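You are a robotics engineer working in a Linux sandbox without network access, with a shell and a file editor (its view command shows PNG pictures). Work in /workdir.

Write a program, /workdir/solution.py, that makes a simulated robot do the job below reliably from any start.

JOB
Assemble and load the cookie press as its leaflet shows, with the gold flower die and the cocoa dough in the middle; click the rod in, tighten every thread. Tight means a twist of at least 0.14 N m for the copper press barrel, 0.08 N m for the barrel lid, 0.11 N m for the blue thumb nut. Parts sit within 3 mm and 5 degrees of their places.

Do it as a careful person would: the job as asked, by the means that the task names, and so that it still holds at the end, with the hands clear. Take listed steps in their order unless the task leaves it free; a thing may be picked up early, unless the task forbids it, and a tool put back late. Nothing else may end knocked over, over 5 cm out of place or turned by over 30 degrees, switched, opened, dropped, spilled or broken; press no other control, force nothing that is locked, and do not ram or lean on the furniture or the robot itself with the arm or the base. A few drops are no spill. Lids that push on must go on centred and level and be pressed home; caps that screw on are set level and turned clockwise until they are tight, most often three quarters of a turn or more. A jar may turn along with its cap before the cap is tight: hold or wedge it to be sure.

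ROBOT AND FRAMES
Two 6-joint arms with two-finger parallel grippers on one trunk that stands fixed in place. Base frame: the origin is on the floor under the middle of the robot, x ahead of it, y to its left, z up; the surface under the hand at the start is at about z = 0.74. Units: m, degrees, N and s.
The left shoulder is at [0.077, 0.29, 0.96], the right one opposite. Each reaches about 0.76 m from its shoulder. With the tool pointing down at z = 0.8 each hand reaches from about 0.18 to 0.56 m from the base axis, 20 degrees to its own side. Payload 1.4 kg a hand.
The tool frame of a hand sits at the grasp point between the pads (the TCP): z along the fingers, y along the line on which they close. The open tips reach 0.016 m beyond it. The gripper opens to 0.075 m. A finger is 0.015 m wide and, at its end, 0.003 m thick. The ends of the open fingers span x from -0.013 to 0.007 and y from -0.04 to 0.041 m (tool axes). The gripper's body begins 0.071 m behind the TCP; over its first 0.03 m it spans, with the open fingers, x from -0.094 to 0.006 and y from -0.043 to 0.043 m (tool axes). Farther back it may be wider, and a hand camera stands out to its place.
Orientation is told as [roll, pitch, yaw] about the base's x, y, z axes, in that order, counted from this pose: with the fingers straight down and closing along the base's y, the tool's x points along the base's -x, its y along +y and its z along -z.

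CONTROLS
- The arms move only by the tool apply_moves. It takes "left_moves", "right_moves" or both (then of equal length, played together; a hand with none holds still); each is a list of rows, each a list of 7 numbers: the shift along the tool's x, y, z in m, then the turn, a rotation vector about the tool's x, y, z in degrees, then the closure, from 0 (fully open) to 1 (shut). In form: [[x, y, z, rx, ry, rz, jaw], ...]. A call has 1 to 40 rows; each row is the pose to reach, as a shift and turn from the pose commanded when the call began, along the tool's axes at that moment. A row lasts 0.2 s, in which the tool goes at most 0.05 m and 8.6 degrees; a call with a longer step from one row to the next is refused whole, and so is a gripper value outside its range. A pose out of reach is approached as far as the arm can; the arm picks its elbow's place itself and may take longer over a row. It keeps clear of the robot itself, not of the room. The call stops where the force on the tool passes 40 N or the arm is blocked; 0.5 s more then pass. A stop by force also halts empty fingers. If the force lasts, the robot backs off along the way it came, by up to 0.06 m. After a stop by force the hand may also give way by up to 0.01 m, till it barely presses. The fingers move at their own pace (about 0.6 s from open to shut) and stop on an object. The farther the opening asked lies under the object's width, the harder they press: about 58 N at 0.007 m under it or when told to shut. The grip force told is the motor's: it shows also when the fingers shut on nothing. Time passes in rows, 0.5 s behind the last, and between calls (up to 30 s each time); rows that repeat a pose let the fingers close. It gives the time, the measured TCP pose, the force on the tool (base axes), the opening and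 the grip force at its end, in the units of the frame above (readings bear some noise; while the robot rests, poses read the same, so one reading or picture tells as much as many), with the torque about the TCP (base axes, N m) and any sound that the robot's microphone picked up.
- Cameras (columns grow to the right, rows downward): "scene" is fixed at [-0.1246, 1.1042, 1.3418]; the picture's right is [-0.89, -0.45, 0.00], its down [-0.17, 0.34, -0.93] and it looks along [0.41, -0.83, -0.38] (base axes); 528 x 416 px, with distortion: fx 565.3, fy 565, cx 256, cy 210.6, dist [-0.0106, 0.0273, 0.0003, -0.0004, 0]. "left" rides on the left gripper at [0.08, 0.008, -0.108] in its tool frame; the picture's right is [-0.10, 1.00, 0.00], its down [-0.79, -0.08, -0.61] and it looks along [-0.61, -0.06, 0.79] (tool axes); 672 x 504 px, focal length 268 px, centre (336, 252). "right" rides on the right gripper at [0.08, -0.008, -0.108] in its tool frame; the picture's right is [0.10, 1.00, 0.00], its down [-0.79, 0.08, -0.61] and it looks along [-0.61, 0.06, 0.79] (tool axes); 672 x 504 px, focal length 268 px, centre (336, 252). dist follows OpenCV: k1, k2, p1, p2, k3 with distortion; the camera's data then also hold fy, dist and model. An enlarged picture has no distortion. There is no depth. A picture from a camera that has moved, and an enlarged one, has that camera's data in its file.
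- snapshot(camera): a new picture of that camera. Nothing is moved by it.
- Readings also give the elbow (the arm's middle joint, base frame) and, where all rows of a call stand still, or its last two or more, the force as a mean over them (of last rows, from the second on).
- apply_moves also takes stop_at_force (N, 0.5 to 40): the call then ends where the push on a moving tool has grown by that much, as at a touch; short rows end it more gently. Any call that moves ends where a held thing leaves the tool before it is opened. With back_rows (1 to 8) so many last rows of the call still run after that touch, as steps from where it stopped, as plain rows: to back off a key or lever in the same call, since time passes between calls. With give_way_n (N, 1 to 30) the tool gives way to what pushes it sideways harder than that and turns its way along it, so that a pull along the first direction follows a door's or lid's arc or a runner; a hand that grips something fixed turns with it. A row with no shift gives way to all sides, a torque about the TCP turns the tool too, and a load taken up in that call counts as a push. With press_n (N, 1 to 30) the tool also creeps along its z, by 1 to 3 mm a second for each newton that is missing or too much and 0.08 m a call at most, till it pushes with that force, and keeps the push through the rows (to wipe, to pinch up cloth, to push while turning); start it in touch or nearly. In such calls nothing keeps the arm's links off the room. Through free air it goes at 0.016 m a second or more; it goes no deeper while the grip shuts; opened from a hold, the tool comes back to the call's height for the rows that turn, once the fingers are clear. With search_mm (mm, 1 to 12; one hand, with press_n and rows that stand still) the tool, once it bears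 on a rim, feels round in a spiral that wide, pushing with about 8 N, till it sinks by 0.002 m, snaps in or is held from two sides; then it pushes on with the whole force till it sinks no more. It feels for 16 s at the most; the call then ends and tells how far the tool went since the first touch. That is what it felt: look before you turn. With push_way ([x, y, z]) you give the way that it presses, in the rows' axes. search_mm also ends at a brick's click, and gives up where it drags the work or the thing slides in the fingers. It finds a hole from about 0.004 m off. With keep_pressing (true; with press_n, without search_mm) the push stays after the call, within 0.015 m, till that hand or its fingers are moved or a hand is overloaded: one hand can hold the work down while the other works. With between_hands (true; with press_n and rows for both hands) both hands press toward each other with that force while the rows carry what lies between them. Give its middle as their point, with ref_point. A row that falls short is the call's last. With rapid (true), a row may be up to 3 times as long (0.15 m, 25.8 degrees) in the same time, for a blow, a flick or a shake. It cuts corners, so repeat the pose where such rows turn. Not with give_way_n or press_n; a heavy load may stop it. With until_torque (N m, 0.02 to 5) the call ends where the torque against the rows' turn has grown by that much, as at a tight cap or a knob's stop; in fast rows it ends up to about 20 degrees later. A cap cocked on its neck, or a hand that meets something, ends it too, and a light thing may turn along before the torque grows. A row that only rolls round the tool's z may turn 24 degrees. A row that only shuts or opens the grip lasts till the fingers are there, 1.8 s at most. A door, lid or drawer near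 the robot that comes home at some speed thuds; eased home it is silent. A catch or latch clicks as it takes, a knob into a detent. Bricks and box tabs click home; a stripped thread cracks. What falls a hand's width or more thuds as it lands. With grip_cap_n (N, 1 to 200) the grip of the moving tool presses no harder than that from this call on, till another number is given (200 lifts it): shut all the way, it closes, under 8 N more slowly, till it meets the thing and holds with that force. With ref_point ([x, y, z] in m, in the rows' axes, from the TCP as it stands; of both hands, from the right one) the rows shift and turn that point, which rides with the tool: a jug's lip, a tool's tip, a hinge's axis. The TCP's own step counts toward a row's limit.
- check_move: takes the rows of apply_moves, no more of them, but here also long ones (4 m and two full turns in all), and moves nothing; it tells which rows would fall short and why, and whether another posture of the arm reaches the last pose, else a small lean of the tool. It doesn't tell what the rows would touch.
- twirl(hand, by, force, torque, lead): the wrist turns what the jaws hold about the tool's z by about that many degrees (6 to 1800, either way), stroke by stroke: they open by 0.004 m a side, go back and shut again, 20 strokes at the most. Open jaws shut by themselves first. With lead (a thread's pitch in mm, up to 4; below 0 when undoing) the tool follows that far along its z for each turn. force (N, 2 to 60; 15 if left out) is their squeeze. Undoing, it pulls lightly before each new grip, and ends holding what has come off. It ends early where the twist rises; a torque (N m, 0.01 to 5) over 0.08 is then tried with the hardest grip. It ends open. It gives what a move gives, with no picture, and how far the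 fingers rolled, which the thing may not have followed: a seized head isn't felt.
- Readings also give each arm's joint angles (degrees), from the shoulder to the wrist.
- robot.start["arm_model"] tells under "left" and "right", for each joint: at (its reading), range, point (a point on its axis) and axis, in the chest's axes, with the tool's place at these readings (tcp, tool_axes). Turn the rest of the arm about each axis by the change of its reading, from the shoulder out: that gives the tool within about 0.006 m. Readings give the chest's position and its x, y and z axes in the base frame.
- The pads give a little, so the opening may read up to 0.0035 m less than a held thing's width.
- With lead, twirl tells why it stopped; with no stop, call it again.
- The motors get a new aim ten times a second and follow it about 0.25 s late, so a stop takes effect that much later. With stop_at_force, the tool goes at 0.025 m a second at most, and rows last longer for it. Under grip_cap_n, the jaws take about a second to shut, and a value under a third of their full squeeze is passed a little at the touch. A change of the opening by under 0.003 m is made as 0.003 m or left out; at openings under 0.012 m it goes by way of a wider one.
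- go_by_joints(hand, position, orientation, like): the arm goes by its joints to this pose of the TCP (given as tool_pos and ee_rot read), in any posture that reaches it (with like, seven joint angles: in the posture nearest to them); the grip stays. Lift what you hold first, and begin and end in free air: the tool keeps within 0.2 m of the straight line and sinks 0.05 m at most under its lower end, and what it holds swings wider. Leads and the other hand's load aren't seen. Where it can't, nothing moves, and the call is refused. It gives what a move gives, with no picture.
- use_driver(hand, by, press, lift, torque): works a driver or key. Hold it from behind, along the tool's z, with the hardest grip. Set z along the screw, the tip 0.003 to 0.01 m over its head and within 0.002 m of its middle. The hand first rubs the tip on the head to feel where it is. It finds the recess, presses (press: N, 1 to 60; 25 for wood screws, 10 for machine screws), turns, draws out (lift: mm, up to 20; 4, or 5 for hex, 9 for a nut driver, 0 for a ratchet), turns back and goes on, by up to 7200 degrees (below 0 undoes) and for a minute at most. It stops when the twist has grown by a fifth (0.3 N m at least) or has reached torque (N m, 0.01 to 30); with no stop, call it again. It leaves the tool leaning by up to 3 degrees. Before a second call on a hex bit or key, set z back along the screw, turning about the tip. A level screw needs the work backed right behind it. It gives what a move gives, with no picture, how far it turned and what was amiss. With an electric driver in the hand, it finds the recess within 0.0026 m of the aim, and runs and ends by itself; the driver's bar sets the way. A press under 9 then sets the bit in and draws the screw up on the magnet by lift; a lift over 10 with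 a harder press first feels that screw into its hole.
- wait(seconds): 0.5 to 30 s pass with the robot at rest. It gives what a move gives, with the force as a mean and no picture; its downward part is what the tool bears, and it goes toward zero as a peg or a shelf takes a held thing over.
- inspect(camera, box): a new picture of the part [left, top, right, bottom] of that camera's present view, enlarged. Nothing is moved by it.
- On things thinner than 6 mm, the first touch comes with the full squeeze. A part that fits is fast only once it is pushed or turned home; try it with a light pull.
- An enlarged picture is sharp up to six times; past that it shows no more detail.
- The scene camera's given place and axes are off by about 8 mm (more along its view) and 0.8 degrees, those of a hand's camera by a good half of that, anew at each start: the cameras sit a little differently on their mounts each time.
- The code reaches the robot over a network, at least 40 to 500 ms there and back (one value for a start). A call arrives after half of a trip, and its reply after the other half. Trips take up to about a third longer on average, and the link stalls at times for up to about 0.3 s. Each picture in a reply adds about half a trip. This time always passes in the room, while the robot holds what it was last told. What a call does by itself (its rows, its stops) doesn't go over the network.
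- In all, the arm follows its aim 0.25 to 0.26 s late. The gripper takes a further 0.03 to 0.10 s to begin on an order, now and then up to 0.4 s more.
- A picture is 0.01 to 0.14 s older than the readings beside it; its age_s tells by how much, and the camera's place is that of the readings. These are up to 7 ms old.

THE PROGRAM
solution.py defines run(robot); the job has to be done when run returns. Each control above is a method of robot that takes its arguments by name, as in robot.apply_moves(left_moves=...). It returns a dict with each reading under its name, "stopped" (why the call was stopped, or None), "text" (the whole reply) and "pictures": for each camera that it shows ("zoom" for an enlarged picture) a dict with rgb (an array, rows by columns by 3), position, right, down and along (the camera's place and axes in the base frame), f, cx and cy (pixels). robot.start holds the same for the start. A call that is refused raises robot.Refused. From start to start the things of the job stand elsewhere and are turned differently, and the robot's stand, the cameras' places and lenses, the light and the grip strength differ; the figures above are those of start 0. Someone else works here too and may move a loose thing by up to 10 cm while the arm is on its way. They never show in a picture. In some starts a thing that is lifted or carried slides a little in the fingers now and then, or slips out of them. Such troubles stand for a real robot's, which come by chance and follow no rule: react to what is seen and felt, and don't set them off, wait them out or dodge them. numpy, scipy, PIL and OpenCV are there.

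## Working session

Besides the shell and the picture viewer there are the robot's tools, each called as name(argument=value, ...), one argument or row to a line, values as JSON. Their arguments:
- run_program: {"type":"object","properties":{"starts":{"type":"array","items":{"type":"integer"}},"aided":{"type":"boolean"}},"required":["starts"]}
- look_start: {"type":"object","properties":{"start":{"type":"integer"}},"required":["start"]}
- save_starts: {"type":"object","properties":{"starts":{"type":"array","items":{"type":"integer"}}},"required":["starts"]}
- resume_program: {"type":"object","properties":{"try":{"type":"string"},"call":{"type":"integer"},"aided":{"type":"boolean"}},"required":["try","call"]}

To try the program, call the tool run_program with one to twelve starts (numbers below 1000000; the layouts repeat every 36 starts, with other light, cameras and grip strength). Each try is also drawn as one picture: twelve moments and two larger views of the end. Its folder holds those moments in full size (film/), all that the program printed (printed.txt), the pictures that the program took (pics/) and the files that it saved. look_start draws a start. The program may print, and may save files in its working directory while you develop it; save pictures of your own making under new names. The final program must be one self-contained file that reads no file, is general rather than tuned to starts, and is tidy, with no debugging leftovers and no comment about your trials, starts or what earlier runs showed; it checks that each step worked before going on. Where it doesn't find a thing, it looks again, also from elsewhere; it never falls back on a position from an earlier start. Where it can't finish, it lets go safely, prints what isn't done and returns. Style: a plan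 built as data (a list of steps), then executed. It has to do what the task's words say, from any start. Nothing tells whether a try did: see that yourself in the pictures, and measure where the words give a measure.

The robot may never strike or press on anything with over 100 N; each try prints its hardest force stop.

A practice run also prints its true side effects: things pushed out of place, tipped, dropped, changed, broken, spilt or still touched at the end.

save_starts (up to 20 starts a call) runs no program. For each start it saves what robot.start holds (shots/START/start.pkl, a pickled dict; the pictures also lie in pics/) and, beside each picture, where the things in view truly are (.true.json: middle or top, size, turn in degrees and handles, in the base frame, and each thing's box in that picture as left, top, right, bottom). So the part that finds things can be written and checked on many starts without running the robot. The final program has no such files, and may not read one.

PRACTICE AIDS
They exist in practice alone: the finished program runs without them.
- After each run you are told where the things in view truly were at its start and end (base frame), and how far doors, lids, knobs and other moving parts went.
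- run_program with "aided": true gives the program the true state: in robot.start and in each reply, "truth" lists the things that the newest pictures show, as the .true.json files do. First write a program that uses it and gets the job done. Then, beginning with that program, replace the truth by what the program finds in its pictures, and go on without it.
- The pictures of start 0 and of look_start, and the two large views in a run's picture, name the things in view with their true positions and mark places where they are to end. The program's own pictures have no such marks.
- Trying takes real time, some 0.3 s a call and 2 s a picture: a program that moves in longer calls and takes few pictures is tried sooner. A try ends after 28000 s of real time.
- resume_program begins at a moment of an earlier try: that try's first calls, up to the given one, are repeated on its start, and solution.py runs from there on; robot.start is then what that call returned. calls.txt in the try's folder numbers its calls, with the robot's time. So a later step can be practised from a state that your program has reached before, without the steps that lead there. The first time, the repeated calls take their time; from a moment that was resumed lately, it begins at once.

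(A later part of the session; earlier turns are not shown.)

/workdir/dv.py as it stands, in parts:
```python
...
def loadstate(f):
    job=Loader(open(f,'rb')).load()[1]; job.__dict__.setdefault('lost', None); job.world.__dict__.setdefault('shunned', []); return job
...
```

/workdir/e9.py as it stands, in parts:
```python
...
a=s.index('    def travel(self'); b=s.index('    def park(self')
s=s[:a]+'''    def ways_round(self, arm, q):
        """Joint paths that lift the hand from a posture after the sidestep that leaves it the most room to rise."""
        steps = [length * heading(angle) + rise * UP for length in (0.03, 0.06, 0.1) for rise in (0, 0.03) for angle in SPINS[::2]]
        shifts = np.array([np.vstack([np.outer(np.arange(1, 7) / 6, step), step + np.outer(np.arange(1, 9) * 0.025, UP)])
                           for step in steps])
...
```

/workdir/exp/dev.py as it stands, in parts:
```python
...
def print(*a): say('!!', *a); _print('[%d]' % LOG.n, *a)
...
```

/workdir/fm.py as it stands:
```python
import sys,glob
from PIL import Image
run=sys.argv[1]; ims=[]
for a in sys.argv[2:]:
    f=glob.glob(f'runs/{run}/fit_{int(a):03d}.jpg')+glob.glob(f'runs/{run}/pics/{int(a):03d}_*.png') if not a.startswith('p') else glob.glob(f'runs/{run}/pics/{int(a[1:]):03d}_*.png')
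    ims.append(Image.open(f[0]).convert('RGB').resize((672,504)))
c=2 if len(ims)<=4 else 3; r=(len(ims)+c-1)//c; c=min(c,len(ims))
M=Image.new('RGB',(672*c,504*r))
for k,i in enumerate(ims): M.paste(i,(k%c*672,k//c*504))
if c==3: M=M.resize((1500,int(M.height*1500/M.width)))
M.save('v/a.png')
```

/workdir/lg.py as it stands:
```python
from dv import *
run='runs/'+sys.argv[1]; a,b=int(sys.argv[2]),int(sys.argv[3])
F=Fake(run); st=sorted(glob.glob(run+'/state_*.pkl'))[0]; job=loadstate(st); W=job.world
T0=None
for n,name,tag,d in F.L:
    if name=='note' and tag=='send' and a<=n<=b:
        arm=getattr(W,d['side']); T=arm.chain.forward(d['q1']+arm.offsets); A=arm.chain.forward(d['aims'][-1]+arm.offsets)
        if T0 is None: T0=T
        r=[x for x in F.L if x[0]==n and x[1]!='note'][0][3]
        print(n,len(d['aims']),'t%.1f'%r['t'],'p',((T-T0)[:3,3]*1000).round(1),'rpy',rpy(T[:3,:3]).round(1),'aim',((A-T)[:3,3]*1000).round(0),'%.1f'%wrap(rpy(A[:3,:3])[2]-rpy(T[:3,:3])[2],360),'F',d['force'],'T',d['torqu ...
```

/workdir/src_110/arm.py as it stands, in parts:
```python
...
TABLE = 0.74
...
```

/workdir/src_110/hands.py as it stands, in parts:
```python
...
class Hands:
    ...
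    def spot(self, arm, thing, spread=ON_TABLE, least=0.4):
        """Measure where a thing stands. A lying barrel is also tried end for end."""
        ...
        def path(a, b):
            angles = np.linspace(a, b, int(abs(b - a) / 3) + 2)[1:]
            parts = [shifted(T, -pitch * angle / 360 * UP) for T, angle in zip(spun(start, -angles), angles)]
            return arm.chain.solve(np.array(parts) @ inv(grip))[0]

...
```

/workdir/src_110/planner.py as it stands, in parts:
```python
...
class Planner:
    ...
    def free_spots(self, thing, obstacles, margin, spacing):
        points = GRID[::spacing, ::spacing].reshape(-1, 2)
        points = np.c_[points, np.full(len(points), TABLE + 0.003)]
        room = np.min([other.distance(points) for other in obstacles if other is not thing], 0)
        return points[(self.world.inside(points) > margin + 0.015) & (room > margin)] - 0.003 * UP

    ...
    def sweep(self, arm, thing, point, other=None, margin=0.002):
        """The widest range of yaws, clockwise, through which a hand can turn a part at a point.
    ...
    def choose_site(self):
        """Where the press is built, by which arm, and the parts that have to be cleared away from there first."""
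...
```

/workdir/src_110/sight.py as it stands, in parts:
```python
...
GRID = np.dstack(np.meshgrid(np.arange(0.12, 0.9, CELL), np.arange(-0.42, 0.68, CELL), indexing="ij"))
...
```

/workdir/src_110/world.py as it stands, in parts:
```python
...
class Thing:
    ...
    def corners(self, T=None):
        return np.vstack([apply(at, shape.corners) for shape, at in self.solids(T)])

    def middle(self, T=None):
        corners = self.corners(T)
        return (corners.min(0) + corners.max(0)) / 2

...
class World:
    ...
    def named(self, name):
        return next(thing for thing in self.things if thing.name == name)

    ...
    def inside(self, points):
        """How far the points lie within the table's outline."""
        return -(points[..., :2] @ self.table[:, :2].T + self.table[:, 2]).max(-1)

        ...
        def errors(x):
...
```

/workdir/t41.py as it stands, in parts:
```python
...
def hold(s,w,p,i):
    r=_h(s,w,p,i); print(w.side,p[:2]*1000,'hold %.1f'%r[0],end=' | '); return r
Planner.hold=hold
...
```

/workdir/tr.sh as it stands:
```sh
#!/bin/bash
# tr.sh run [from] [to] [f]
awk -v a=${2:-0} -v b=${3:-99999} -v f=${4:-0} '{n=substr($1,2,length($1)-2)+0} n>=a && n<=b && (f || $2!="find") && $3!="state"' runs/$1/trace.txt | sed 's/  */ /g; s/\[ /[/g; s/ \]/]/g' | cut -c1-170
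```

run_program(
  starts=[104,105,106,107,108,109,110,111,112,113,114,115],
)

```text
start 104: the program ran to its end; ended at 1095 s after 828 calls; force stops 0; side effects: none; picture: runs/110_start104/film.png
truly, at the start (base frame, m): cookie press foot middle [0.475, 0.19, 0.756], turned -22.0 degrees; flower die middle [0.396, 0.396, 0.763], turned -95.0 degrees; honey dough round middle [0.454, -0.029, 0.759], turned -96.0 degrees; cocoa dough round middle [0.397, 0.013, 0.759], turned -96.0 degrees; honey dough round middle [0.389, -0.058, 0.759], turned -96.0 degrees; press piston middle [0.295, 0.107, 0.753], turned -165.0 degrees; press handle middle [0.589, 0.132, 0.746], turned 25.0 degrees; copper press barrel middle [0.537, 0.303, 0.765], turned -6.0 degrees; piston rod middle [0.555, 0.031, 0.795], turned -73.0 degrees; barrel lid middle [0.366, 0.126, 0.751], turned -178.0 degrees; blue thumb nut middle [0.337, 0.257, 0.748], turned -166.0 degrees; star die middle [0.316, 0.403, 0.763], turned -95.0 degrees; die holder middle [0.396, 0.396, 0.75], turned -95.0 degrees; ribbon die middle [0.476, 0.39, 0.763], turned -95.0 degrees; dough plate middle [0.413, -0.024, 0.746], turned -96.0 degrees; rod holder middle [0.555, 0.031, 0.756], turned -73.0 degrees
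truly, at the end (base frame, m): cookie press foot middle [0.367, 0.292, 0.756], turned -5.0 degrees; flower die middle [0.367, 0.291, 0.76], turned -105.0 degrees; honey dough round middle [0.367, 0.294, 0.833], turned -56.0 degrees; press piston middle [0.367, 0.291, 0.861], turned -139.0 degrees; press handle middle [0.367, 0.291, 0.937], turned -68.0 degrees; copper press barrel middle [0.367, 0.292, 0.82], turned -88.0 degrees; piston rod middle [0.367, 0.291, 0.906], turned -66.0 degrees; barrel lid middle [0.367, 0.292, 0.876], turned -150.0 degrees; blue thumb nut middle [0.367, 0.291, 0.952], turned -154.0 degrees; star die middle [0.316, 0.403, 0.763], turned -95.0 degrees; die holder middle [0.396, 0.396, 0.75], turned -95.0 degrees; ribbon die middle [0.476, 0.39, 0.763], turned -95.0 degrees; pick holder middle [0.545, 0.695, 0.752], turned -90.0 degrees
[828] done t 1095 real 1881

start 105: the program ran to its end; ended at 1154 s after 869 calls; force stops 0; side effects: none; picture: runs/110_start105/film.png
truly, at the start (base frame, m): cookie press foot middle [0.351, 0.092, 0.756], turned 58.0 degrees; flower die middle [0.446, 0.294, 0.763], turned -99.0 degrees; honey dough round middle [0.375, -0.093, 0.759], turned -104.0 degrees; cocoa dough round middle [0.324, -0.044, 0.759], turned -104.0 degrees; honey dough round middle [0.307, -0.113, 0.759], turned -104.0 degrees; press piston middle [0.403, 0.413, 0.753], turned 157.0 degrees; press handle middle [0.54, -0.118, 0.746], turned -63.0 degrees; copper press barrel middle [0.494, 0.134, 0.765], turned 76.0 degrees; piston rod middle [0.483, 0.014, 0.795], turned -88.0 degrees; barrel lid middle [0.267, 0.204, 0.751], turned -120.0 degrees; blue thumb nut middle [0.276, 0.333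, 0.748], turned -126.0 degrees; dough plate middle [0.335, -0.083, 0.746], turned -104.0 degrees; star die middle [0.367, 0.307, 0.763], turned -99.0 degrees; rod holder middle [0.483, 0.014, 0.756], turned -88.0 degrees; die holder middle [0.446, 0.294, 0.75], turned -99.0 degrees; ribbon die middle [0.524, 0.281, 0.763], turned -99.0 degrees
truly, at the end (base frame, m): cookie press foot middle [0.374, 0.22, 0.756], turned 25.0 degrees; flower die middle [0.374, 0.221, 0.76], turned -121.0 degrees; press piston middle [0.375, 0.22, 0.861], turned 102.0 degrees; press handle middle [0.375, 0.22, 0.937], turned 153.0 degrees; copper press barrel middle [0.374, 0.22, 0.82], turned 67.0 degrees; piston rod middle [0.375, 0.22, 0.906], turned 153.0 degrees; barrel lid middle [0.374, 0.22, 0.876], turned -75.0 degrees; blue thumb nut middle [0.375, 0.22, 0.952], turned 154.0 degrees; star die middle [0.367, 0.307, 0.763], turned -99.0 degrees; die holder middle [0.446, 0.294, 0.75], turned -99.0 degrees; sugar bee middle [0.495, 0.51, 0.764], turned 0.0 degrees; sugar flower middle [0.495, 0.555, 0.762], turned 0.0 degrees; ribbon die middle [0.524, 0.281, 0.763], turned -99.0 degrees; sugar bee middle [0.495, 0.6, 0.764], turned 0.0 degrees; pick holder middle [0.495, 0.645, 0.752], turned -90.0 degrees; dough plate middle [0.335, -0.083, 0.746], turned -104.0 degrees
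[869] done t 1154 real 1960

start 106: the program ran to its end; ended at 141 s after 51 calls; force stops 0; side effects: none; picture: runs/110_start106/film.png
truly, at the start (base frame, m): cookie press foot middle [0.527, 0.115, 0.756], turned -171.0 degrees; flower die middle [0.507, 0.366, 0.763], turned -95.0 degrees; honey dough round middle [0.517, -0.075, 0.759], turned -88.0 degrees; cocoa dough round middle [0.455, -0.041, 0.759], turned -88.0 degrees; honey dough round middle [0.457, -0.112, 0.759], turned -88.0 degrees; press piston middle [0.37, 0.228, 0.753], turned 0.0 degrees; press handle middle [0.56, -0.198, 0.746], turned -177.0 degrees; copper press barrel middle [0.677, 0.143, 0.765], turned 27.0 degrees; piston rod middle [0.667, -0.017, 0.795], turned -61.0 degrees; barrel lid middle [0.652, 0.258, 0.751], turned 142.0 degrees; blue thumb nut middle [0.504, 0.281, 0.748], turned -85.0 degrees; dough plate middle [0.476, -0.076, 0.746], turned -88.0 degrees; star die middle [0.427, 0.373, 0.763], turned -95.0 degrees; die holder middle [0.507, 0.366, 0.75], turned -95.0 degrees; rod holder middle [0.667, -0.017, 0.756], turned -61.0 degrees; ribbon die middle [0.587, 0.359, 0.763], turned -95.0 degrees
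truly, at the end (base frame, m): cookie press foot middle [0.527, 0.115, 0.756], turned -171.0 degrees; flower die middle [0.507, 0.366, 0.763], turned -95.0 degrees; honey dough round middle [0.517, -0.075, 0.759], turned -88.0 degrees; cocoa dough round middle [0.455, -0.041, 0.759], turned -88.0 degrees; honey dough round middle [0.457, -0.112, 0.759], turned -88.0 degrees; press piston middle [0.37, 0.228, 0.753], turned 0.0 degrees; press handle middle [0.56, -0.198, 0.746], turned -177.0 degrees; copper press barrel middle [0.677, 0.143, 0.765], turned 27.0 degrees; piston rod middle [0.667, -0.017, 0.795], turned -61.0 degrees; barrel lid middle [0.652, 0.258, 0.751], turned 142.0 degrees; blue thumb nut middle [0.504, 0.281, 0.748], turned -85.0 degrees; star die middle [0.427, 0.373, 0.763], turned -95.0 degrees; die holder middle [0.507, 0.366, 0.75], turned -95.0 degrees; ribbon die middle [0.587, 0.359, 0.763], turned -95.0 degrees; sugar bee middle [0.645, 0.51, 0.764], turned 0.0 degrees; dough plate middle [0.476, -0.076, 0.746], turned -88.0 degrees
[50] stand foot: there is no room to build the press
[50] stand foot: there is no room to build the press
[50] stand foot: there is no room to build the press
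[50] stand foot: there is no room to build the press
[50] stand foot: there is no room to build the press
[50] stand foot: there is no room to build the press
[51] Not done from stand foot

start 107: the program ran to its end; ended at 1193 s after 925 calls; force stops 1, the hardest at 40 N; side effects: none; picture: runs/110_start107/film.png
truly, at the start (base frame, m): cookie press foot middle [0.543, 0.049, 0.756], turned -77.0 degrees; flower die middle [0.356, 0.296, 0.763], turned -113.0 degrees; honey dough round middle [0.347, -0.078, 0.759], turned -82.0 degrees; cocoa dough round middle [0.281, -0.051, 0.759], turned -82.0 degrees; honey dough round middle [0.291, -0.122, 0.759], turned -82.0 degrees; press piston middle [0.556, 0.286, 0.753], turned -101.0 degrees; press handle middle [0.428, -0.093, 0.746], turned 90.0 degrees; copper press barrel middle [0.552, 0.199, 0.765], turned -172.0 degrees; piston rod middle [0.407, 0.08, 0.795], turned -88.0 degrees; barrel lid middle [0.291, 0.171, 0.751], turned 85.0 degrees; blue thumb nut middle [0.296, 0.102, 0.748], turned -89.0 degrees; dough plate middle [0.306, -0.084, 0.746], turned -82.0 degrees; star die middle [0.282, 0.327, 0.763], turned -113.0 degrees; die holder middle [0.356, 0.296, 0.75], turned -113.0 degrees; sugar bee middle [0.495, 0.51, 0.764], turned 0.0 degrees; sugar flower middle [0.495, 0.555, 0.762], turned 0.0 degrees
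truly, at the end (base frame, m): cookie press foot middle [0.321, 0.214, 0.756], turned -2.0 degrees; flower die middle [0.322, 0.214, 0.76], turned -134.0 degrees; press piston middle [0.322, 0.214, 0.861], turned 103.0 degrees; press handle middle [0.322, 0.214, 0.937], turned 165.0 degrees; copper press barrel middle [0.321, 0.214, 0.82], turned 64.0 degrees; piston rod middle [0.322, 0.214, 0.906], turned -111.0 degrees; barrel lid middle [0.321, 0.214, 0.876], turned 98.0 degrees; blue thumb nut middle [0.322, 0.214, 0.952], turned -91.0 degrees; star die middle [0.282, 0.327, 0.763], turned -113.0 degrees; die holder middle [0.356, 0.296, 0.75], turned -113.0 degrees; ribbon die middle [0.43, 0.265, 0.763], turned -113.0 degrees; sugar bee middle [0.495, 0.51, 0.764], turned 0.0 degrees; sugar flower middle [0.495, 0.555, 0.762], turned 0.0 degrees; sugar bee middle [0.495, 0.6, 0.764], turned 0.0 degrees; dough plate middle [0.306, -0.084, 0.746], turned -82.0 degrees; sugar flower middle [0.495, 0.645, 0.762], turned 0.0 degrees
[861] screw nut: the left arm was stopped: stopped in row 1 (left hand): the force on the tool passed its limit at 40 N (the readings are from after the stop); the commanded pose is now the measured one
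[925] done t 1193 real 2106

start 108: the program ran to its end; ended at 1224 s after 859 calls; force stops 0; side effects: none; picture: runs/110_start108/film.png
truly, at the start (base frame, m): cookie press foot middle [0.433, 0.132, 0.756], turned 97.0 degrees; flower die middle [0.393, 0.33, 0.763], turned -88.0 degrees; honey dough round middle [0.402, -0.089, 0.759], turned -92.0 degrees; cocoa dough round middle [0.342, -0.051, 0.759], turned -92.0 degrees; honey dough round middle [0.34, -0.122, 0.759], turned -92.0 degrees; press piston middle [0.25, 0.153, 0.753], turned 9.0 degrees; press handle middle [0.322, 0.085, 0.746], turned 58.0 degrees; copper press barrel middle [0.524, 0.199, 0.765], turned -90.0 degrees; piston rod middle [0.506, -0.034, 0.795], turned -83.0 degrees; barrel lid middle [0.543, 0.08, 0.751], turned -148.0 degrees; blue thumb nut middle [0.255, 0.093, 0.748], turned -69.0 degrees; dough plate middle [0.362, -0.088, 0.746], turned -92.0 degrees; rod holder middle [0.506, -0.034, 0.756], turned -83.0 degrees; star die middle [0.313, 0.327, 0.763], turned -88.0 degrees; die holder middle [0.393, 0.33, 0.75], turned -88.0 degrees; ribbon die middle [0.473, 0.334, 0.763], turned -88.0 degrees
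truly, at the end (base frame, m): cookie press foot middle [0.364, 0.245, 0.756], turned 49.0 degrees; flower die middle [0.363, 0.245, 0.76], turned -146.0 degrees; press piston middle [0.365, 0.245, 0.861], turned 26.0 degrees; press handle middle [0.365, 0.245, 0.937], turned 177.0 degrees; copper press barrel middle [0.364, 0.245, 0.82], turned -101.0 degrees; piston rod middle [0.365, 0.245, 0.906], turned -92.0 degrees; barrel lid middle [0.364, 0.245, 0.876], turned -135.0 degrees; blue thumb nut middle [0.365, 0.245, 0.952], turned -52.0 degrees; star die middle [0.313, 0.327, 0.763], turned -88.0 degrees; die holder middle [0.393, 0.33, 0.75], turned -88.0 degrees; ribbon die middle [0.473, 0.334, 0.763], turned -88.0 degrees; sugar bee middle [0.495, 0.51, 0.764], turned 0.0 degrees; sugar flower middle [0.495, 0.555, 0.762], turned 0.0 degrees; sugar bee middle [0.495, 0.6, 0.764], turned 0.0 degrees; sugar flower middle [0.495, 0.645, 0.762], turned 0.0 degrees; pick holder middle [0.495, 0.645, 0.752], turned -90.0 degrees
[103] insert barrel: the barrel lies the other way round
[859] done t 1224 real 2231

start 109: the program ran to its end; ended at 1281 s after 997 calls; force stops 0; side effects: none; picture: runs/110_start109/film.png
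truly, at the start (base frame, m): cookie press foot middle [0.667, 0.067, 0.756], turned 80.0 degrees; flower die middle [0.442, 0.259, 0.763], turned -92.0 degrees; honey dough round middle [0.484, -0.145, 0.759], turned -99.0 degrees; cocoa dough round middle [0.428, -0.1, 0.759], turned -99.0 degrees; honey dough round middle [0.417, -0.17, 0.759], turned -99.0 degrees; press piston middle [0.497, 0.131, 0.753], turned -121.0 degrees; press handle middle [0.467, 0.026, 0.746], turned -175.0 degrees; copper press barrel middle [0.646, 0.234, 0.765], turned -56.0 degrees; piston rod middle [0.595, -0.054, 0.795], turned -67.0 degrees; barrel lid middle [0.465, 0.346, 0.751], turned -107.0 degrees; blue thumb nut middle [0.43, 0.099, 0.748], turned -132.0 degrees; dough plate middle [0.443, -0.138, 0.746], turned -99.0 degrees; star die middle [0.362, 0.262, 0.763], turned -92.0 degrees; die holder middle [0.442, 0.259, 0.75], turned -92.0 degrees; rod holder middle [0.595, -0.054, 0.756], turned -67.0 degrees; sugar bee middle [0.595, 0.46, 0.764], turned 0.0 degrees
truly, at the end (base frame, m): cookie press foot middle [0.369, 0.173, 0.756], turned 66.0 degrees; flower die middle [0.37, 0.173, 0.76], turned -140.0 degrees; honey dough round middle [0.368, 0.173, 0.833], turned -27.0 degrees; cocoa dough round middle [0.371, 0.173, 0.804], turned -69.0 degrees; press piston middle [0.37, 0.173, 0.861], turned -168.0 degrees; press handle middle [0.369, 0.173, 0.937], turned 132.0 degrees; copper press barrel middle [0.369, 0.173, 0.82], turned -96.0 degrees; piston rod middle [0.37, 0.173, 0.906], turned -48.0 degrees; barrel lid middle [0.369, 0.173, 0.876], turned -120.0 degrees; blue thumb nut middle [0.37, 0.173, 0.952], turned -151.0 degrees; star die middle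 [0.362, 0.262, 0.763], turned -92.0 degrees; die holder middle [0.442, 0.259, 0.75], turned -92.0 degrees; ribbon die middle [0.522, 0.257, 0.763], turned -92.0 degrees; sugar bee middle [0.595, 0.46, 0.764], turned 0.0 degrees; dough plate middle [0.443, -0.138, 0.746], turned -99.0 degrees; sugar flower middle [0.595, 0.505, 0.762], turned 0.0 degrees
[354] insert honey: the honey is not where it was
[997] done t 1280 real 2149

start 110: the program ran to its end; ended at 1424 s after 986 calls; force stops 0; side effects: none; picture: runs/110_start110/film.png
truly, at the start (base frame, m): cookie press foot middle [0.445, 0.074, 0.756], turned -89.0 degrees; flower die middle [0.484, 0.31, 0.763], turned -93.0 degrees; honey dough round middle [0.467, -0.103, 0.759], turned -87.0 degrees; cocoa dough round middle [0.403, -0.071, 0.759], turned -87.0 degrees; honey dough round middle [0.407, -0.142, 0.759], turned -87.0 degrees; press piston middle [0.693, 0.267, 0.753], turned 150.0 degrees; press handle middle [0.695, -0.088, 0.746], turned 159.0 degrees; copper press barrel middle [0.492, 0.422, 0.765], turned 141.0 degrees; piston rod middle [0.618, 0.035, 0.795], turned -93.0 degrees; barrel lid middle [0.579, 0.228, 0.751], turned -5.0 degrees; blue thumb nut middle [0.347, 0.026, 0.748], turned -75.0 degrees; star die middle [0.404, 0.314, 0.763], turned -93.0 degrees; dough plate middle [0.426, -0.106, 0.746], turned -87.0 degrees; die holder middle [0.484, 0.31, 0.75], turned -93.0 degrees; sugar bee middle [0.595, 0.51, 0.764], turned 0.0 degrees; ribbon die middle [0.564, 0.306, 0.763], turned -93.0 degrees
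truly, at the end (base frame, m): cookie press foot middle [0.366, 0.219, 0.756], turned -107.0 degrees; cocoa dough round middle [0.365, 0.218, 0.804], turned -56.0 degrees; press piston middle [0.366, 0.219, 0.861], turned 118.0 degrees; press handle middle [0.366, 0.219, 0.937], turned 161.0 degrees; copper press barrel middle [0.366, 0.219, 0.82], turned -91.0 degrees; piston rod middle [0.366, 0.219, 0.906], turned -107.0 degrees; barrel lid middle [0.366, 0.219, 0.876], turned 22.0 degrees; blue thumb nut middle [0.366, 0.219, 0.952], turned -62.0 degrees; star die middle [0.404, 0.314, 0.763], turned -93.0 degrees; die holder middle [0.484, 0.31, 0.75], turned -93.0 degrees; ribbon die middle [0.564, 0.306, 0.763], turned -93.0 degrees; sugar bee middle [0.595, 0.51, 0.764], turned 0.0 degrees; dough plate middle [0.426, -0.106, 0.746], turned -87.0 degrees; sugar flower middle [0.595, 0.555, 0.762], turned 0.0 degrees; sugar bee middle [0.595, 0.6, 0.764], turned 0.0 degrees; sugar flower middle [0.595, 0.645, 0.762], turned 0.0 degrees
[346] insert honey: the left arm was stopped: stopped in row 5 (left hand): the held thing left the tool; the commanded pose is now the measured one
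[360] insert honey: the honey is not where it was
[986] done t 1424 real 2265

start 111: the program ran to its end; ended at 1829 s after 918 calls; force stops 0; side effects: none; picture: runs/110_start111/film.png
truly, at the start (base frame, m): cookie press foot middle [0.469, 0.137, 0.756], turned 152.0 degrees; flower die middle [0.485, 0.322, 0.763], turned -90.0 degrees; honey dough round middle [0.497, -0.088, 0.759], turned -91.0 degrees; cocoa dough round middle [0.436, -0.051, 0.759], turned -91.0 degrees; honey dough round middle [0.435, -0.122, 0.759], turned -91.0 degrees; press piston middle [0.423, 0.422, 0.753], turned -57.0 degrees; press handle middle [0.675, 0.021, 0.746], turned 65.0 degrees; copper press barrel middle [0.598, 0.19, 0.765], turned -47.0 degrees; piston rod middle [0.588, -0.04, 0.795], turned -88.0 degrees; barrel lid middle [0.37, 0.24, 0.751], turned 87.0 degrees; blue thumb nut middle [0.482, 0.036, 0.748], turned 32.0 degrees; dough plate middle [0.456, -0.087, 0.746], turned -91.0 degrees; star die middle [0.405, 0.322, 0.763], turned -90.0 degrees; die holder middle [0.485, 0.322, 0.75], turned -90.0 degrees; rod holder middle [0.588, -0.04, 0.756], turned -88.0 degrees; sugar bee middle [0.595, 0.51, 0.764], turned 0.0 degrees
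truly, at the end (base frame, m): cookie press foot middle [0.362, 0.145, 0.756], turned 152.0 degrees; press handle middle [0.355, -0.023, 0.75], turned -169.0 degrees; copper press barrel middle [0.362, 0.145, 0.82], turned 78.0 degrees; piston rod middle [0.362, 0.144, 0.907], turned -59.0 degrees; barrel lid middle [0.362, 0.145, 0.876], turned 24.0 degrees; blue thumb nut middle [0.482, 0.036, 0.748], turned 32.0 degrees; star die middle [0.405, 0.322, 0.763], turned -90.0 degrees; die holder middle [0.485, 0.322, 0.75], turned -90.0 degrees; ribbon die middle [0.565, 0.322, 0.763], turned -90.0 degrees; dough plate middle [0.456, -0.087, 0.746], turned -91.0 degrees
[120] insert barrel: the left arm was stopped: stopped in row 7 (left hand): the held thing left the tool; the commanded pose is now the measured one
[609] insert handle: the right hand does not get to its place
[686] insert handle: the handle is not in its place
[760] insert handle: the handle is not between the fingers
[811] insert handle: the handle is not to be seen anywhere
[866] insert handle: the handle is not where it was
[917] insert handle: the handle is not to be seen anywhere
[918] Not done from insert handle

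start 112: the program ran to its end; ended at 1420 s after 832 calls; force stops 0; side effects: none; picture: runs/110_start112/film.png
truly, at the start (base frame, m): cookie press foot middle [0.404, 0.074, 0.756], turned -175.0 degrees; flower die middle [0.396, 0.369, 0.763], turned -91.0 degrees; honey dough round middle [0.366, -0.102, 0.759], turned -101.0 degrees; cocoa dough round middle [0.312, -0.056, 0.759], turned -101.0 degrees; honey dough round middle [0.299, -0.126, 0.759], turned -101.0 degrees; press piston middle [0.515, 0.087, 0.753], turned -83.0 degrees; press handle middle [0.604, -0.112, 0.746], turned -19.0 degrees; copper press barrel middle [0.53, 0.21, 0.765], turned 46.0 degrees; piston rod middle [0.561, -0.018, 0.795], turned -83.0 degrees; barrel lid middle [0.312, 0.196, 0.751], turned -14.0 degrees; blue thumb nut middle [0.42, 0.178, 0.748], turned 113.0 degrees; dough plate middle [0.326, -0.095, 0.746], turned -101.0 degrees; star die middle [0.316, 0.37, 0.763], turned -91.0 degrees; rod holder middle [0.561, -0.018, 0.756], turned -83.0 degrees; die holder middle [0.396, 0.369, 0.75], turned -91.0 degrees; ribbon die middle [0.476, 0.368, 0.763], turned -91.0 degrees
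truly, at the end (base frame, m): cookie press foot middle [0.377, 0.282, 0.756], turned 169.0 degrees; flower die middle [0.377, 0.282, 0.76], turned -107.0 degrees; press piston middle [0.377, 0.281, 0.861], turned -85.0 degrees; press handle middle [0.377, 0.282, 0.937], turned 103.0 degrees; copper press barrel middle [0.377, 0.282, 0.82], turned 76.0 degrees; piston rod middle [0.377, 0.281, 0.906], turned -78.0 degrees; barrel lid middle [0.377, 0.282, 0.876], turned -32.0 degrees; blue thumb nut middle [0.377, 0.281, 0.952], turned 101.0 degrees; star die middle [0.316, 0.37, 0.763], turned -91.0 degrees; die holder middle [0.396, 0.369, 0.75], turned -91.0 degrees; ribbon die middle [0.476, 0.368, 0.763], turned -91.0 degrees; sugar bee middle [0.495, 0.51, 0.764], turned 0.0 degrees; pick holder middle [0.495, 0.645, 0.752], turned -90.0 degrees; dough plate middle [0.326, -0.095, 0.746], turned -101.0 degrees
[832] done t 1420 real 2238

start 113: the program ran to its end; ended at 1194 s after 914 calls; force stops 0; side effects: none; picture: runs/110_start113/film.png
truly, at the start (base frame, m): cookie press foot middle [0.572, -0.137, 0.756], turned 54.0 degrees; flower die middle [0.422, 0.176, 0.763], turned -100.0 degrees; honey dough round middle [0.376, -0.182, 0.759], turned -90.0 degrees; cocoa dough round middle [0.314, -0.146, 0.759], turned -90.0 degrees; honey dough round middle [0.314, -0.218, 0.759], turned -90.0 degrees; press piston middle [0.393, 0.036, 0.753], turned -57.0 degrees; press handle middle [0.589, -0.022, 0.746], turned -66.0 degrees; copper press barrel middle [0.44, 0.325, 0.765], turned 8.0 degrees; piston rod middle [0.456, -0.044, 0.795], turned -87.0 degrees; barrel lid middle [0.229, 0.016, 0.751], turned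 -57.0 degrees; blue thumb nut middle [0.213, -0.199, 0.748], turned 65.0 degrees; dough plate middle [0.335, -0.182, 0.746], turned -90.0 degrees; sugar bee middle [0.495, 0.41, 0.764], turned 0.0 degrees; sugar flower middle [0.495, 0.455, 0.762], turned 0.0 degrees; star die middle [0.343, 0.19, 0.763], turned -100.0 degrees; sugar bee middle [0.495, 0.5, 0.764], turned 0.0 degrees
truly, at the end (base frame, m): cookie press foot middle [0.312, 0.349, 0.756], turned 144.0 degrees; flower die middle [0.311, 0.35, 0.76], turned -76.0 degrees; press piston middle [0.312, 0.349, 0.861], turned -79.0 degrees; press handle middle [0.312, 0.349, 0.937], turned -58.0 degrees; copper press barrel middle [0.312, 0.349, 0.82], turned -74.0 degrees; piston rod middle [0.312, 0.349, 0.906], turned -58.0 degrees; barrel lid middle [0.312, 0.349, 0.876], turned -87.0 degrees; blue thumb nut middle [0.312, 0.349, 0.952], turned 156.0 degrees; sugar bee middle [0.495, 0.41, 0.764], turned 0.0 degrees; sugar flower middle [0.495, 0.455, 0.762], turned 0.0 degrees; sugar bee middle [0.495, 0.5, 0.764], turned 0.0 degrees; star die middle [0.343, 0.19, 0.763], turned -100.0 degrees; sugar flower middle [0.495, 0.545, 0.762], turned 0.0 degrees; dough plate middle [0.335, -0.182, 0.746], turned -90.0 degrees; pick holder middle [0.495, 0.545, 0.752], turned -90.0 degrees; sugar bee middle [0.495, 0.59, 0.764], turned 0.0 degrees
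[315] insert cocoa: the left arm was stopped: stopped in row 20 (left hand): the held thing left the tool; the commanded pose is now the measured one
[914] done t 1194 real 1922

start 114: the program ran to its end; ended at 1150 s after 802 calls; force stops 0; side effects: none; picture: runs/110_start114/film.png
truly, at the start (base frame, m): cookie press foot middle [0.444, 0.049, 0.756], turned 152.0 degrees; flower die middle [0.452, 0.28, 0.763], turned -88.0 degrees; honey dough round middle [0.447, -0.124, 0.759], turned -101.0 degrees; cocoa dough round middle [0.393, -0.078, 0.759], turned -101.0 degrees; honey dough round middle [0.38, -0.148, 0.759], turned -101.0 degrees; press piston middle [0.466, 0.383, 0.753], turned -42.0 degrees; press handle middle [0.635, -0.172, 0.746], turned -93.0 degrees; copper press barrel middle [0.609, 0.048, 0.765], turned -64.0 degrees; piston rod middle [0.573, -0.053, 0.795], turned -88.0 degrees; barrel lid middle [0.552, 0.177, 0.751], turned -43.0 degrees; blue thumb nut middle [0.407, 0.2, 0.748], turned -99.0 degrees; dough plate middle [0.406, -0.117, 0.746], turned -101.0 degrees; star die middle [0.372, 0.277, 0.763], turned -88.0 degrees; rod holder middle [0.573, -0.053, 0.756], turned -88.0 degrees; die holder middle [0.452, 0.28, 0.75], turned -88.0 degrees; sugar bee middle [0.545, 0.46, 0.764], turned 0.0 degrees
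truly, at the end (base frame, m): cookie press foot middle [0.35, 0.354, 0.756], turned -121.0 degrees; flower die middle [0.349, 0.354, 0.76], turned -50.0 degrees; honey dough round middle [0.349, 0.354, 0.833], turned -42.0 degrees; press piston middle [0.35, 0.353, 0.861], turned -13.0 degrees; press handle middle [0.35, 0.354, 0.937], turned -60.0 degrees; copper press barrel middle [0.35, 0.354, 0.82], turned -61.0 degrees; piston rod middle [0.35, 0.353, 0.906], turned -59.0 degrees; barrel lid middle [0.35, 0.354, 0.876], turned -15.0 degrees; blue thumb nut middle [0.35, 0.353, 0.952], turned -75.0 degrees; star die middle [0.372, 0.277, 0.763], turned -88.0 degrees; die holder middle [0.452, 0.28, 0.75], turned -88.0 degrees; sugar bee middle [0.545, 0.46, 0.764], turned 0.0 degrees; sugar flower middle [0.545, 0.505, 0.762], turned 0.0 degrees; ribbon die middle [0.532, 0.283, 0.763], turned -88.0 degrees; sugar bee middle [0.545, 0.55, 0.764], turned 0.0 degrees; sugar flower middle [0.545, 0.595, 0.762], turned 0.0 degrees
[802] done t 1150 real 1915

start 115: the program ran to its end; ended at 1275 s after 906 calls; force stops 0; side effects: none; picture: runs/110_start115/film.png
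truly, at the start (base frame, m): cookie press foot middle [0.458, 0.019, 0.756], turned -114.0 degrees; flower die middle [0.435, 0.272, 0.763], turned -90.0 degrees; honey dough round middle [0.397, -0.141, 0.759], turned -89.0 degrees; cocoa dough round middle [0.335, -0.107, 0.759], turned -89.0 degrees; honey dough round middle [0.336, -0.178, 0.759], turned -89.0 degrees; press piston middle [0.548, 0.385, 0.753], turned 41.0 degrees; press handle middle [0.559, -0.202, 0.746], turned -33.0 degrees; copper press barrel middle [0.446, 0.186, 0.765], turned 21.0 degrees; piston rod middle [0.57, -0.072, 0.795], turned -72.0 degrees; barrel lid middle [0.331, 0.014, 0.751], turned 71.0 degrees; blue thumb nut middle [0.338, 0.097, 0.748], turned -56.0 degrees; dough plate middle [0.356, -0.142, 0.746], turned -89.0 degrees; star die middle [0.355, 0.272, 0.763], turned -90.0 degrees; rod holder middle [0.57, -0.072, 0.756], turned -72.0 degrees; die holder middle [0.435, 0.272, 0.75], turned -90.0 degrees; ribbon die middle [0.515, 0.272, 0.763], turned -90.0 degrees
truly, at the end (base frame, m): cookie press foot middle [0.332, 0.186, 0.756], turned -134.0 degrees; flower die middle [0.333, 0.186, 0.76], turned -140.0 degrees; press piston middle [0.333, 0.185, 0.861], turned 9.0 degrees; press handle middle [0.332, 0.186, 0.937], turned 128.0 degrees; copper press barrel middle [0.332, 0.186, 0.82], turned 65.0 degrees; piston rod middle [0.332, 0.185, 0.906], turned -52.0 degrees; barrel lid middle [0.332, 0.186, 0.876], turned 99.0 degrees; blue thumb nut middle [0.332, 0.186, 0.952], turned -46.0 degrees; star die middle [0.355, 0.272, 0.763], turned -90.0 degrees; die holder middle [0.435, 0.272, 0.75], turned -90.0 degrees; sugar bee middle [0.545, 0.46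, 0.764], turned 0.0 degrees; ribbon die middle [0.515, 0.272, 0.763], turned -90.0 degrees; dough plate middle [0.356, -0.142, 0.746], turned -89.0 degrees; pick holder middle [0.545, 0.595, 0.752], turned -90.0 degrees; honey-topped comb cake middle [0.63, 0.536, 0.756], turned -90.0 degrees
[906] done t 1275 real 2196
```

```bash
cd /workdir; ./tr.sh 110_start111 575 925 | cut -c1-190 | tail -50; cat > t94.py <<'E'
from dv import *
job=loadstate(f'runs/{sys.argv[1]}/state_01.pkl'); W=job.world; P=job.planner
img=np.full((700,1000,3),255,np.uint8)
def px(p): return np.int32(np.c_[500-(p[:,1]-0.13)*900, 690-(p[:,0]-0.12)*900])
g=GRID.reshape(-1,2); 
for p in px(g[W.inside(g)>0]): cv2.circle(img,tuple(map(int,p)),2,(225,225,225),-1)
for t in W.things:
    cv2.polylines(img,[cv2.convexHull(px(t.corners()))],True,(200,0,0) if t.name=='clutter' else (0,0,200),1)
    cv2.putText(img,t.name,tuple(map(int,px(t.middle()[None])[0])),0,0.4,(0,0,0))
foot=W.named('foot'); loose=[t for t in W.things if t.name in ("barrel", "piston", "lid", "handle", "nut")]
spots=P.free_spots(foot,[t for t in W.things if t not in loose],0.052,4)
for p in px(spots): cv2.circle(img,tuple(map(int,p)),2,(0,160,0),-1)
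Image.fromarray(img).resize((750,525)).save('v/a.png')
_h=P.hold
def hold(w,spot,*a):
    r=_h(w,spot,*a); print(w.side,spot[:2],'hold %.1f'%r[0].reshape(2,-1).min(0).max()); return r
P.hold=hold
_r=P.reach
def reach(t,w,parts,site=None):
    r=_r(t,w,parts,site)
    if r>30: print('   ',t.name,r,site is not None)
    return r
P.reach=reach
try: print(P.choose_site(),P.site)
except Trouble as e: print(e)
E
python3 t94.py 110_start106 | tail -50
```

```text
[578] twist lid asked 70 screwed 723 result 0.245 tq [-0.12 0.09 0.04] F [1. 0.8 7.8] w 55.9
[584] level lid 127.7 tilt 0.0
[584] == step 13 inspect rod
[588] read_square yaw 29.4
[588] == step 14 insert handle
[604] take handle right cost 16.3 lean 45 w 19.0 f 30.1 grip err [0.71 -0.75 -5.06] [-3.08 -0.76 1.77]
[609] !! insert handle: the right hand does not get to its place
[615] read_square yaw 25.3
[618] sight handle shift [0. 0. 0.] at [2.58 -10.74 211.95]
[623] sight handle shift [0. 0. 0.] at [3.28 -4.7 213.12]
[631] sight handle shift [0. 0. 0.] at [3.82 -5.78 212.86]
[636] lower from 219.6 to 197.1 reached 216.9 off [-1.07 0.84] tilt 0.7 F [-1.7 -1.5 0.2]
[642] read_square yaw 30.7
[645] sight handle shift [0. 0. 0.] at [-2.72 10.82 214.]
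[648] sight handle shift [0. 0. 0.] at [1.3 -4.06 217.53]
[651] sight handle shift [0. 0. 0.] at [1.05 -4.99 217.21]
[668] lower from 219.5 to 197.0 reached 199.7 off [2.56 2.18] tilt 0.8 F [1.8 1.2 0.7]
[669] HEARD heard: thud
[686] in_place handle False [-6.95 -1.46 192.46] tilt 0.8
[686] !! insert handle: the handle is not in its place
[698] in_place handle False [0. 0. 191.] tilt 0.4
[760] !! insert handle: the handle is not between the fingers
[811] !! insert handle: the handle is not to be seen anywhere
[866] !! insert handle: the handle is not where it was
[917] !! insert handle: the handle is not to be seen anywhere
[917] Traceback (most recent call last):
[918] !! Not done from insert handle
left [0.42 0.19] hold inf
left [0.43 0.28] hold inf
left [0.43 0.25] hold inf
left [0.43 0.23] hold inf
left [0.42 0.17] hold inf
left [0.42 0.14] hold inf
left [0.42 0.12] hold inf
left [0.44 0.2 ] hold inf
left [0.44 0.18] hold inf
left [0.46 0.28] hold inf
left [0.46 0.25] hold inf
left [0.44 0.16] hold inf
left [0.42 0.1 ] hold inf
left [0.46 0.23] hold inf
left [0.44 0.13] hold inf
left [0.47 0.2 ] hold inf
there is no room to build the press
```

View /workdir/v/a.png

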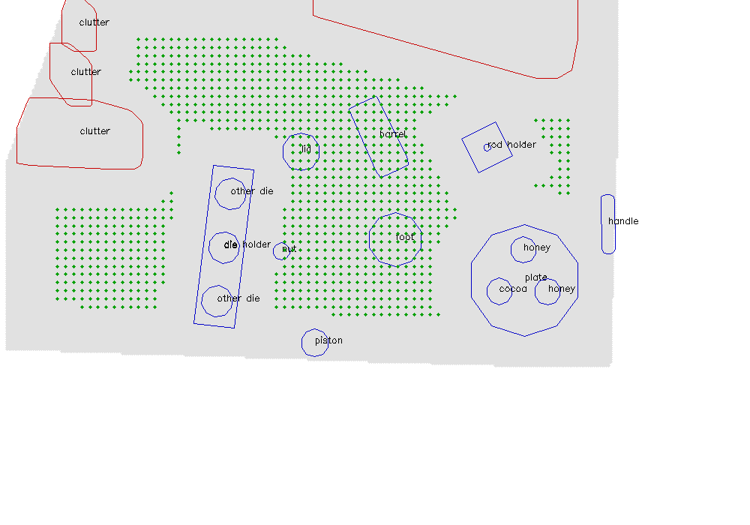

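```bash
cd /workdir && cat > t95.py <<'E'
from dv import *
runs=[d for d in sorted(glob.glob('runs/*_start*')) if int(d.split('start')[1])%36==34 and os.path.exists(d+'/state_02.pkl')]+['runs/110_start106']
for r in runs:
    job=loadstate(r+'/state_01.pkl'); W=job.world
    xs=np.arange(0.2,0.5,0.001); e=[xs[np.argmax(W.inside(np.c_[xs,np.full(len(xs),y)])>0)] for y in (0,0.2,0.4)]
    print(r,np.round(e,3),loadstate(r+'/state_02.pkl').planner.site if os.path.exists(r+'/state_02.pkl') else '', W.left.errors[:6]*57.3, W.right.errors[:6]*57.3)
P=job.planner
for m in (0.01,0.006,0.002):
    print(m)
    for x in (0.39,0.40,0.41,0.42,0.43):
        print(x,np.array([P.hold(W.left,np.array([x,y,TABLE]),np.arange(0,180,10),m)[0].reshape(2,-1).min(0).max() for y in (0.1,0.14,0.18,0.22,0.26)]),
          [len(P.sweep(W.left,W.named('nut'),np.array([x,y,TABLE+0.2097]),None,m)) for y in (0.1,0.14,0.18,0.22,0.26)])
E
python3 t95.py
```

```text
runs/078_start34 [0.34 0.35 0.36] [0.42 0.23 0.74] [ 1.59  0.59 -1.57 -1.18 -1.23 -0.39] [-1.92  0.02  0.35  2.7   0.32  4.58]
runs/089_start70 [0.35 0.35 0.36] [0.42 0.23 0.74] [ 1.61  0.47 -2.13 -0.68 -1.24 -0.22] [-1.9  -0.19  0.24  2.81  0.33  4.86]
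runs/110_start106 [0.35 0.35 0.36]  [ 1.58  0.49 -1.95 -0.81 -1.27 -0.28] [-1.84 -0.26  0.22  2.93  0.39  4.86]
0.01
0.39 [ inf  inf 4.21 3.33 3.16] [7, 13, 46, 46, 46]
0.4 [ inf  inf 6.37 3.23 2.98] [5, 10, 17, 46, 46]
0.41 [ inf  inf  inf 5.69 2.94] [2, 7, 12, 19, 46]
0.42 [ inf  inf  inf  inf 5.88] [0, 5, 9, 13, 17]
0.43 [inf inf inf inf inf] [0, 3, 6, 9, 12]
0.006
0.39 [ inf 5.7  4.08 3.3  3.12] [10, 19, 47, 47, 47]
0.4 [ inf 7.64 4.02 3.2  2.94] [8, 14, 47, 47, 47]
0.41 [ inf  inf 6.28 3.18 2.9 ] [6, 11, 17, 47, 47]
0.42 [ inf  inf 7.72 5.9  2.92] [3, 8, 13, 18, 46]
0.43 [ inf  inf  inf 7.57 6.13] [1, 6, 10, 13, 16]
0.002
0.39 [7.76 4.71 4.08 3.3  3.12] [13, 47, 47, 47, 47]
0.4 [9.6  5.69 4.02 3.2  2.94] [10, 19, 47, 47, 47]
0.41 [ inf 7.09 3.81 3.18 2.9 ] [8, 14, 47, 47, 47]
0.42 [ inf 8.52 5.96 3.16 2.88] [6, 11, 17, 47, 47]
0.43 [ inf  inf 7.87 5.9  2.9 ] [3, 8, 12, 17, 47]
```

```bash
cd /workdir && ./tr.sh 110_start111 588 616 1 | cut -c1-170; python3 lg.py 110_start111 598 613 | cut -c1-190; ls runs/110_start111 | grep "fit_[56]" | tr '\n' ' ' | cut -c1-700
```

```text
[588] read_square yaw 29.4
[588] == step 14 insert handle
[591] find handle sup 0.76 seen 266 shift [3.84 2.54 3.65] turn [0.34 0.43 -0.24]
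[604] find handle sup 0.31 seen 185 shift [0.63 -0.26 3.84] turn [0.2 0.25 -0.72]
[604] find handle sup 0.48 seen 213 shift [-0.15 0.09 4.41] turn [3.06 1.84 -1.29]
[604] take handle right cost 16.3 lean 45 w 19.0 f 30.1 grip err [0.71 -0.75 -5.06] [-3.08 -0.76 1.77]
[606] find handle sup 0.39 seen 189 shift [0.74 0.65 0.75] turn [0.03 -0.28 0.]
[606] find handle sup 0.62 seen 18 shift [1.11 1.92 19.84] turn [-1.08 0.83 0.34]
[609] !! insert handle: the right hand does not get to its place
[612] find handle sup 0.75 seen 35 shift [0.17 2.23 -4.44] turn [-1.31 -1.05 0.85]
[613] find foot sup 0.76 seen 631 shift [-1.07 3.32 3.36] turn [1.16 0.39 0.]
[614] find rod sup 0.87 seen 175 shift [-0.43 0.11 1.72] turn [0.42 0.11 2.91]
[615] read_square yaw 25.3
599 1 t1000.2 p [0. 0. 0.] rpy [  1.1 -44.5  20. ] aim [ 2. -2.  0.] -0.1 F [-6.7 -3.1  0.9] T [ 0.01 -0.09 -0.01] w59.8 
600 1 t1001.4 p [0.5 1.8 1.8] rpy [  1.4 -44.8  20. ] aim [ 2. -3. -1.] -0.0 F [ 3.1  1.2 -1.4] T [ 0.    0.04 -0.03] w59.8 
601 1 t1002.5 p [0.5 1.5 1.3] rpy [  1.3 -44.8  20. ] aim [ 1. -4. -0.] 0.1 F [0.4 0.5 0.5] T [ 0.    0.   -0.02] w59.8 
602 2 t1005.3 p [0.1 2.7 0.8] rpy [  1.3 -44.8  20.1] aim [ 2. -5.  0.] -0.0 F [ 0.62  0.37 -0.06] T [0.03 0.   0.02] w19.0 
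603 5 t1007.1 p [-0.2  1.8 27. ] rpy [  1.3 -44.7  20.1] aim [ 4. -1. 15.] -0.0 F [ 2.5  2.1 -1.5] T [ 0.   -0.01  0.01] w19.0 
605 16 t1012.0 p [-169.5  118.1   22.9] rpy [ -4.4 -45.2  45.3] aim [-0. -4. -9.] -0.1 F [ 0.1 -0.1  0.3] T [-0.07  0.04  0.  ] w19.0 
607 10 t1015.6 p [-160.5  125.8   -3.4] rpy [ -4.1 -50.   44.6] aim [ -8. -14. -27.] -0.1 F [-1.9 -1.9  3.9] T [0.01 0.08 0.03] w19.0 
608 3 t1017.1 p [-159.4  125.8   -3.8] rpy [ -4.  -49.9  44.6] aim [-16. -19. -37.] 0.2 F [-2.4 -3.   5.6] T [ 0.01  0.04 -0.07] w19.0 
609 3 t1018.5 p [-159.6  126.9   -4.3] rpy [ -3.9 -49.8  44.7] aim [-19. -23. -43.] 0.0 F [-1.7 -1.5  6.2] T [ 0.    0.05 -0.04] w19.0 
610 7 t1020.7 p [-167.   117.3   19.2] rpy [ -4.1 -45.9  44.8] aim [ 5.  0. 12.] 0.3 F [ 0.5  1.1 -0.9] T [ 0.02 -0.02 -0.02] w19.0 
611 29 t1027.7 p [-309.7   99.9  184.5] rpy [ -0.  -46.5 120.7] aim [-1.  0.  6.] 1.3 F [3.5 1.9 0.6] T [-0.02 -0.02 -0.02] w19.0 
fit_512.jpg fit_513.jpg fit_515.jpg fit_516.jpg fit_519.jpg fit_534.jpg fit_549.jpg fit_563.jpg fit_583.jpg fit_584.jpg fit_586.jpg fit_587.jpg fit_591.jpg fit_604.jpg fit_606.jpg fit_612.jpg fit_613.jpg fit_614.jpg fit_618.jpg fit_623.jpg fit_631.jpg fit_639.jpg fit_640.jpg fit_641.jpg fit_645.jpg fit_648.jpg fit_651.jpg fit_671.jpg fit_672.jpg fit_673.jpg fit_676.jpg fit_677.jpg fit_678.jpg fit_680.jpg fit_681.jpg fit_682.jpg fit_684.jpg fit_685.jpg fit_686.jpg fit_688.jpg fit_689.jpg fit_690.jpg fit_692.jpg fit_693.jpg fit_694.jpg fit_696.jpg fit_697.jpg fit_698.jpg 
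```

```bash
cd /workdir && python3 fm.py 110_start111 591 604 606 651 && python3 -c "
from PIL import Image
i=Image.open('v/a.png'); i.resize((i.width*3//4,i.height*3//4)).save('v/a.png')"
```

```text
(no output)
```

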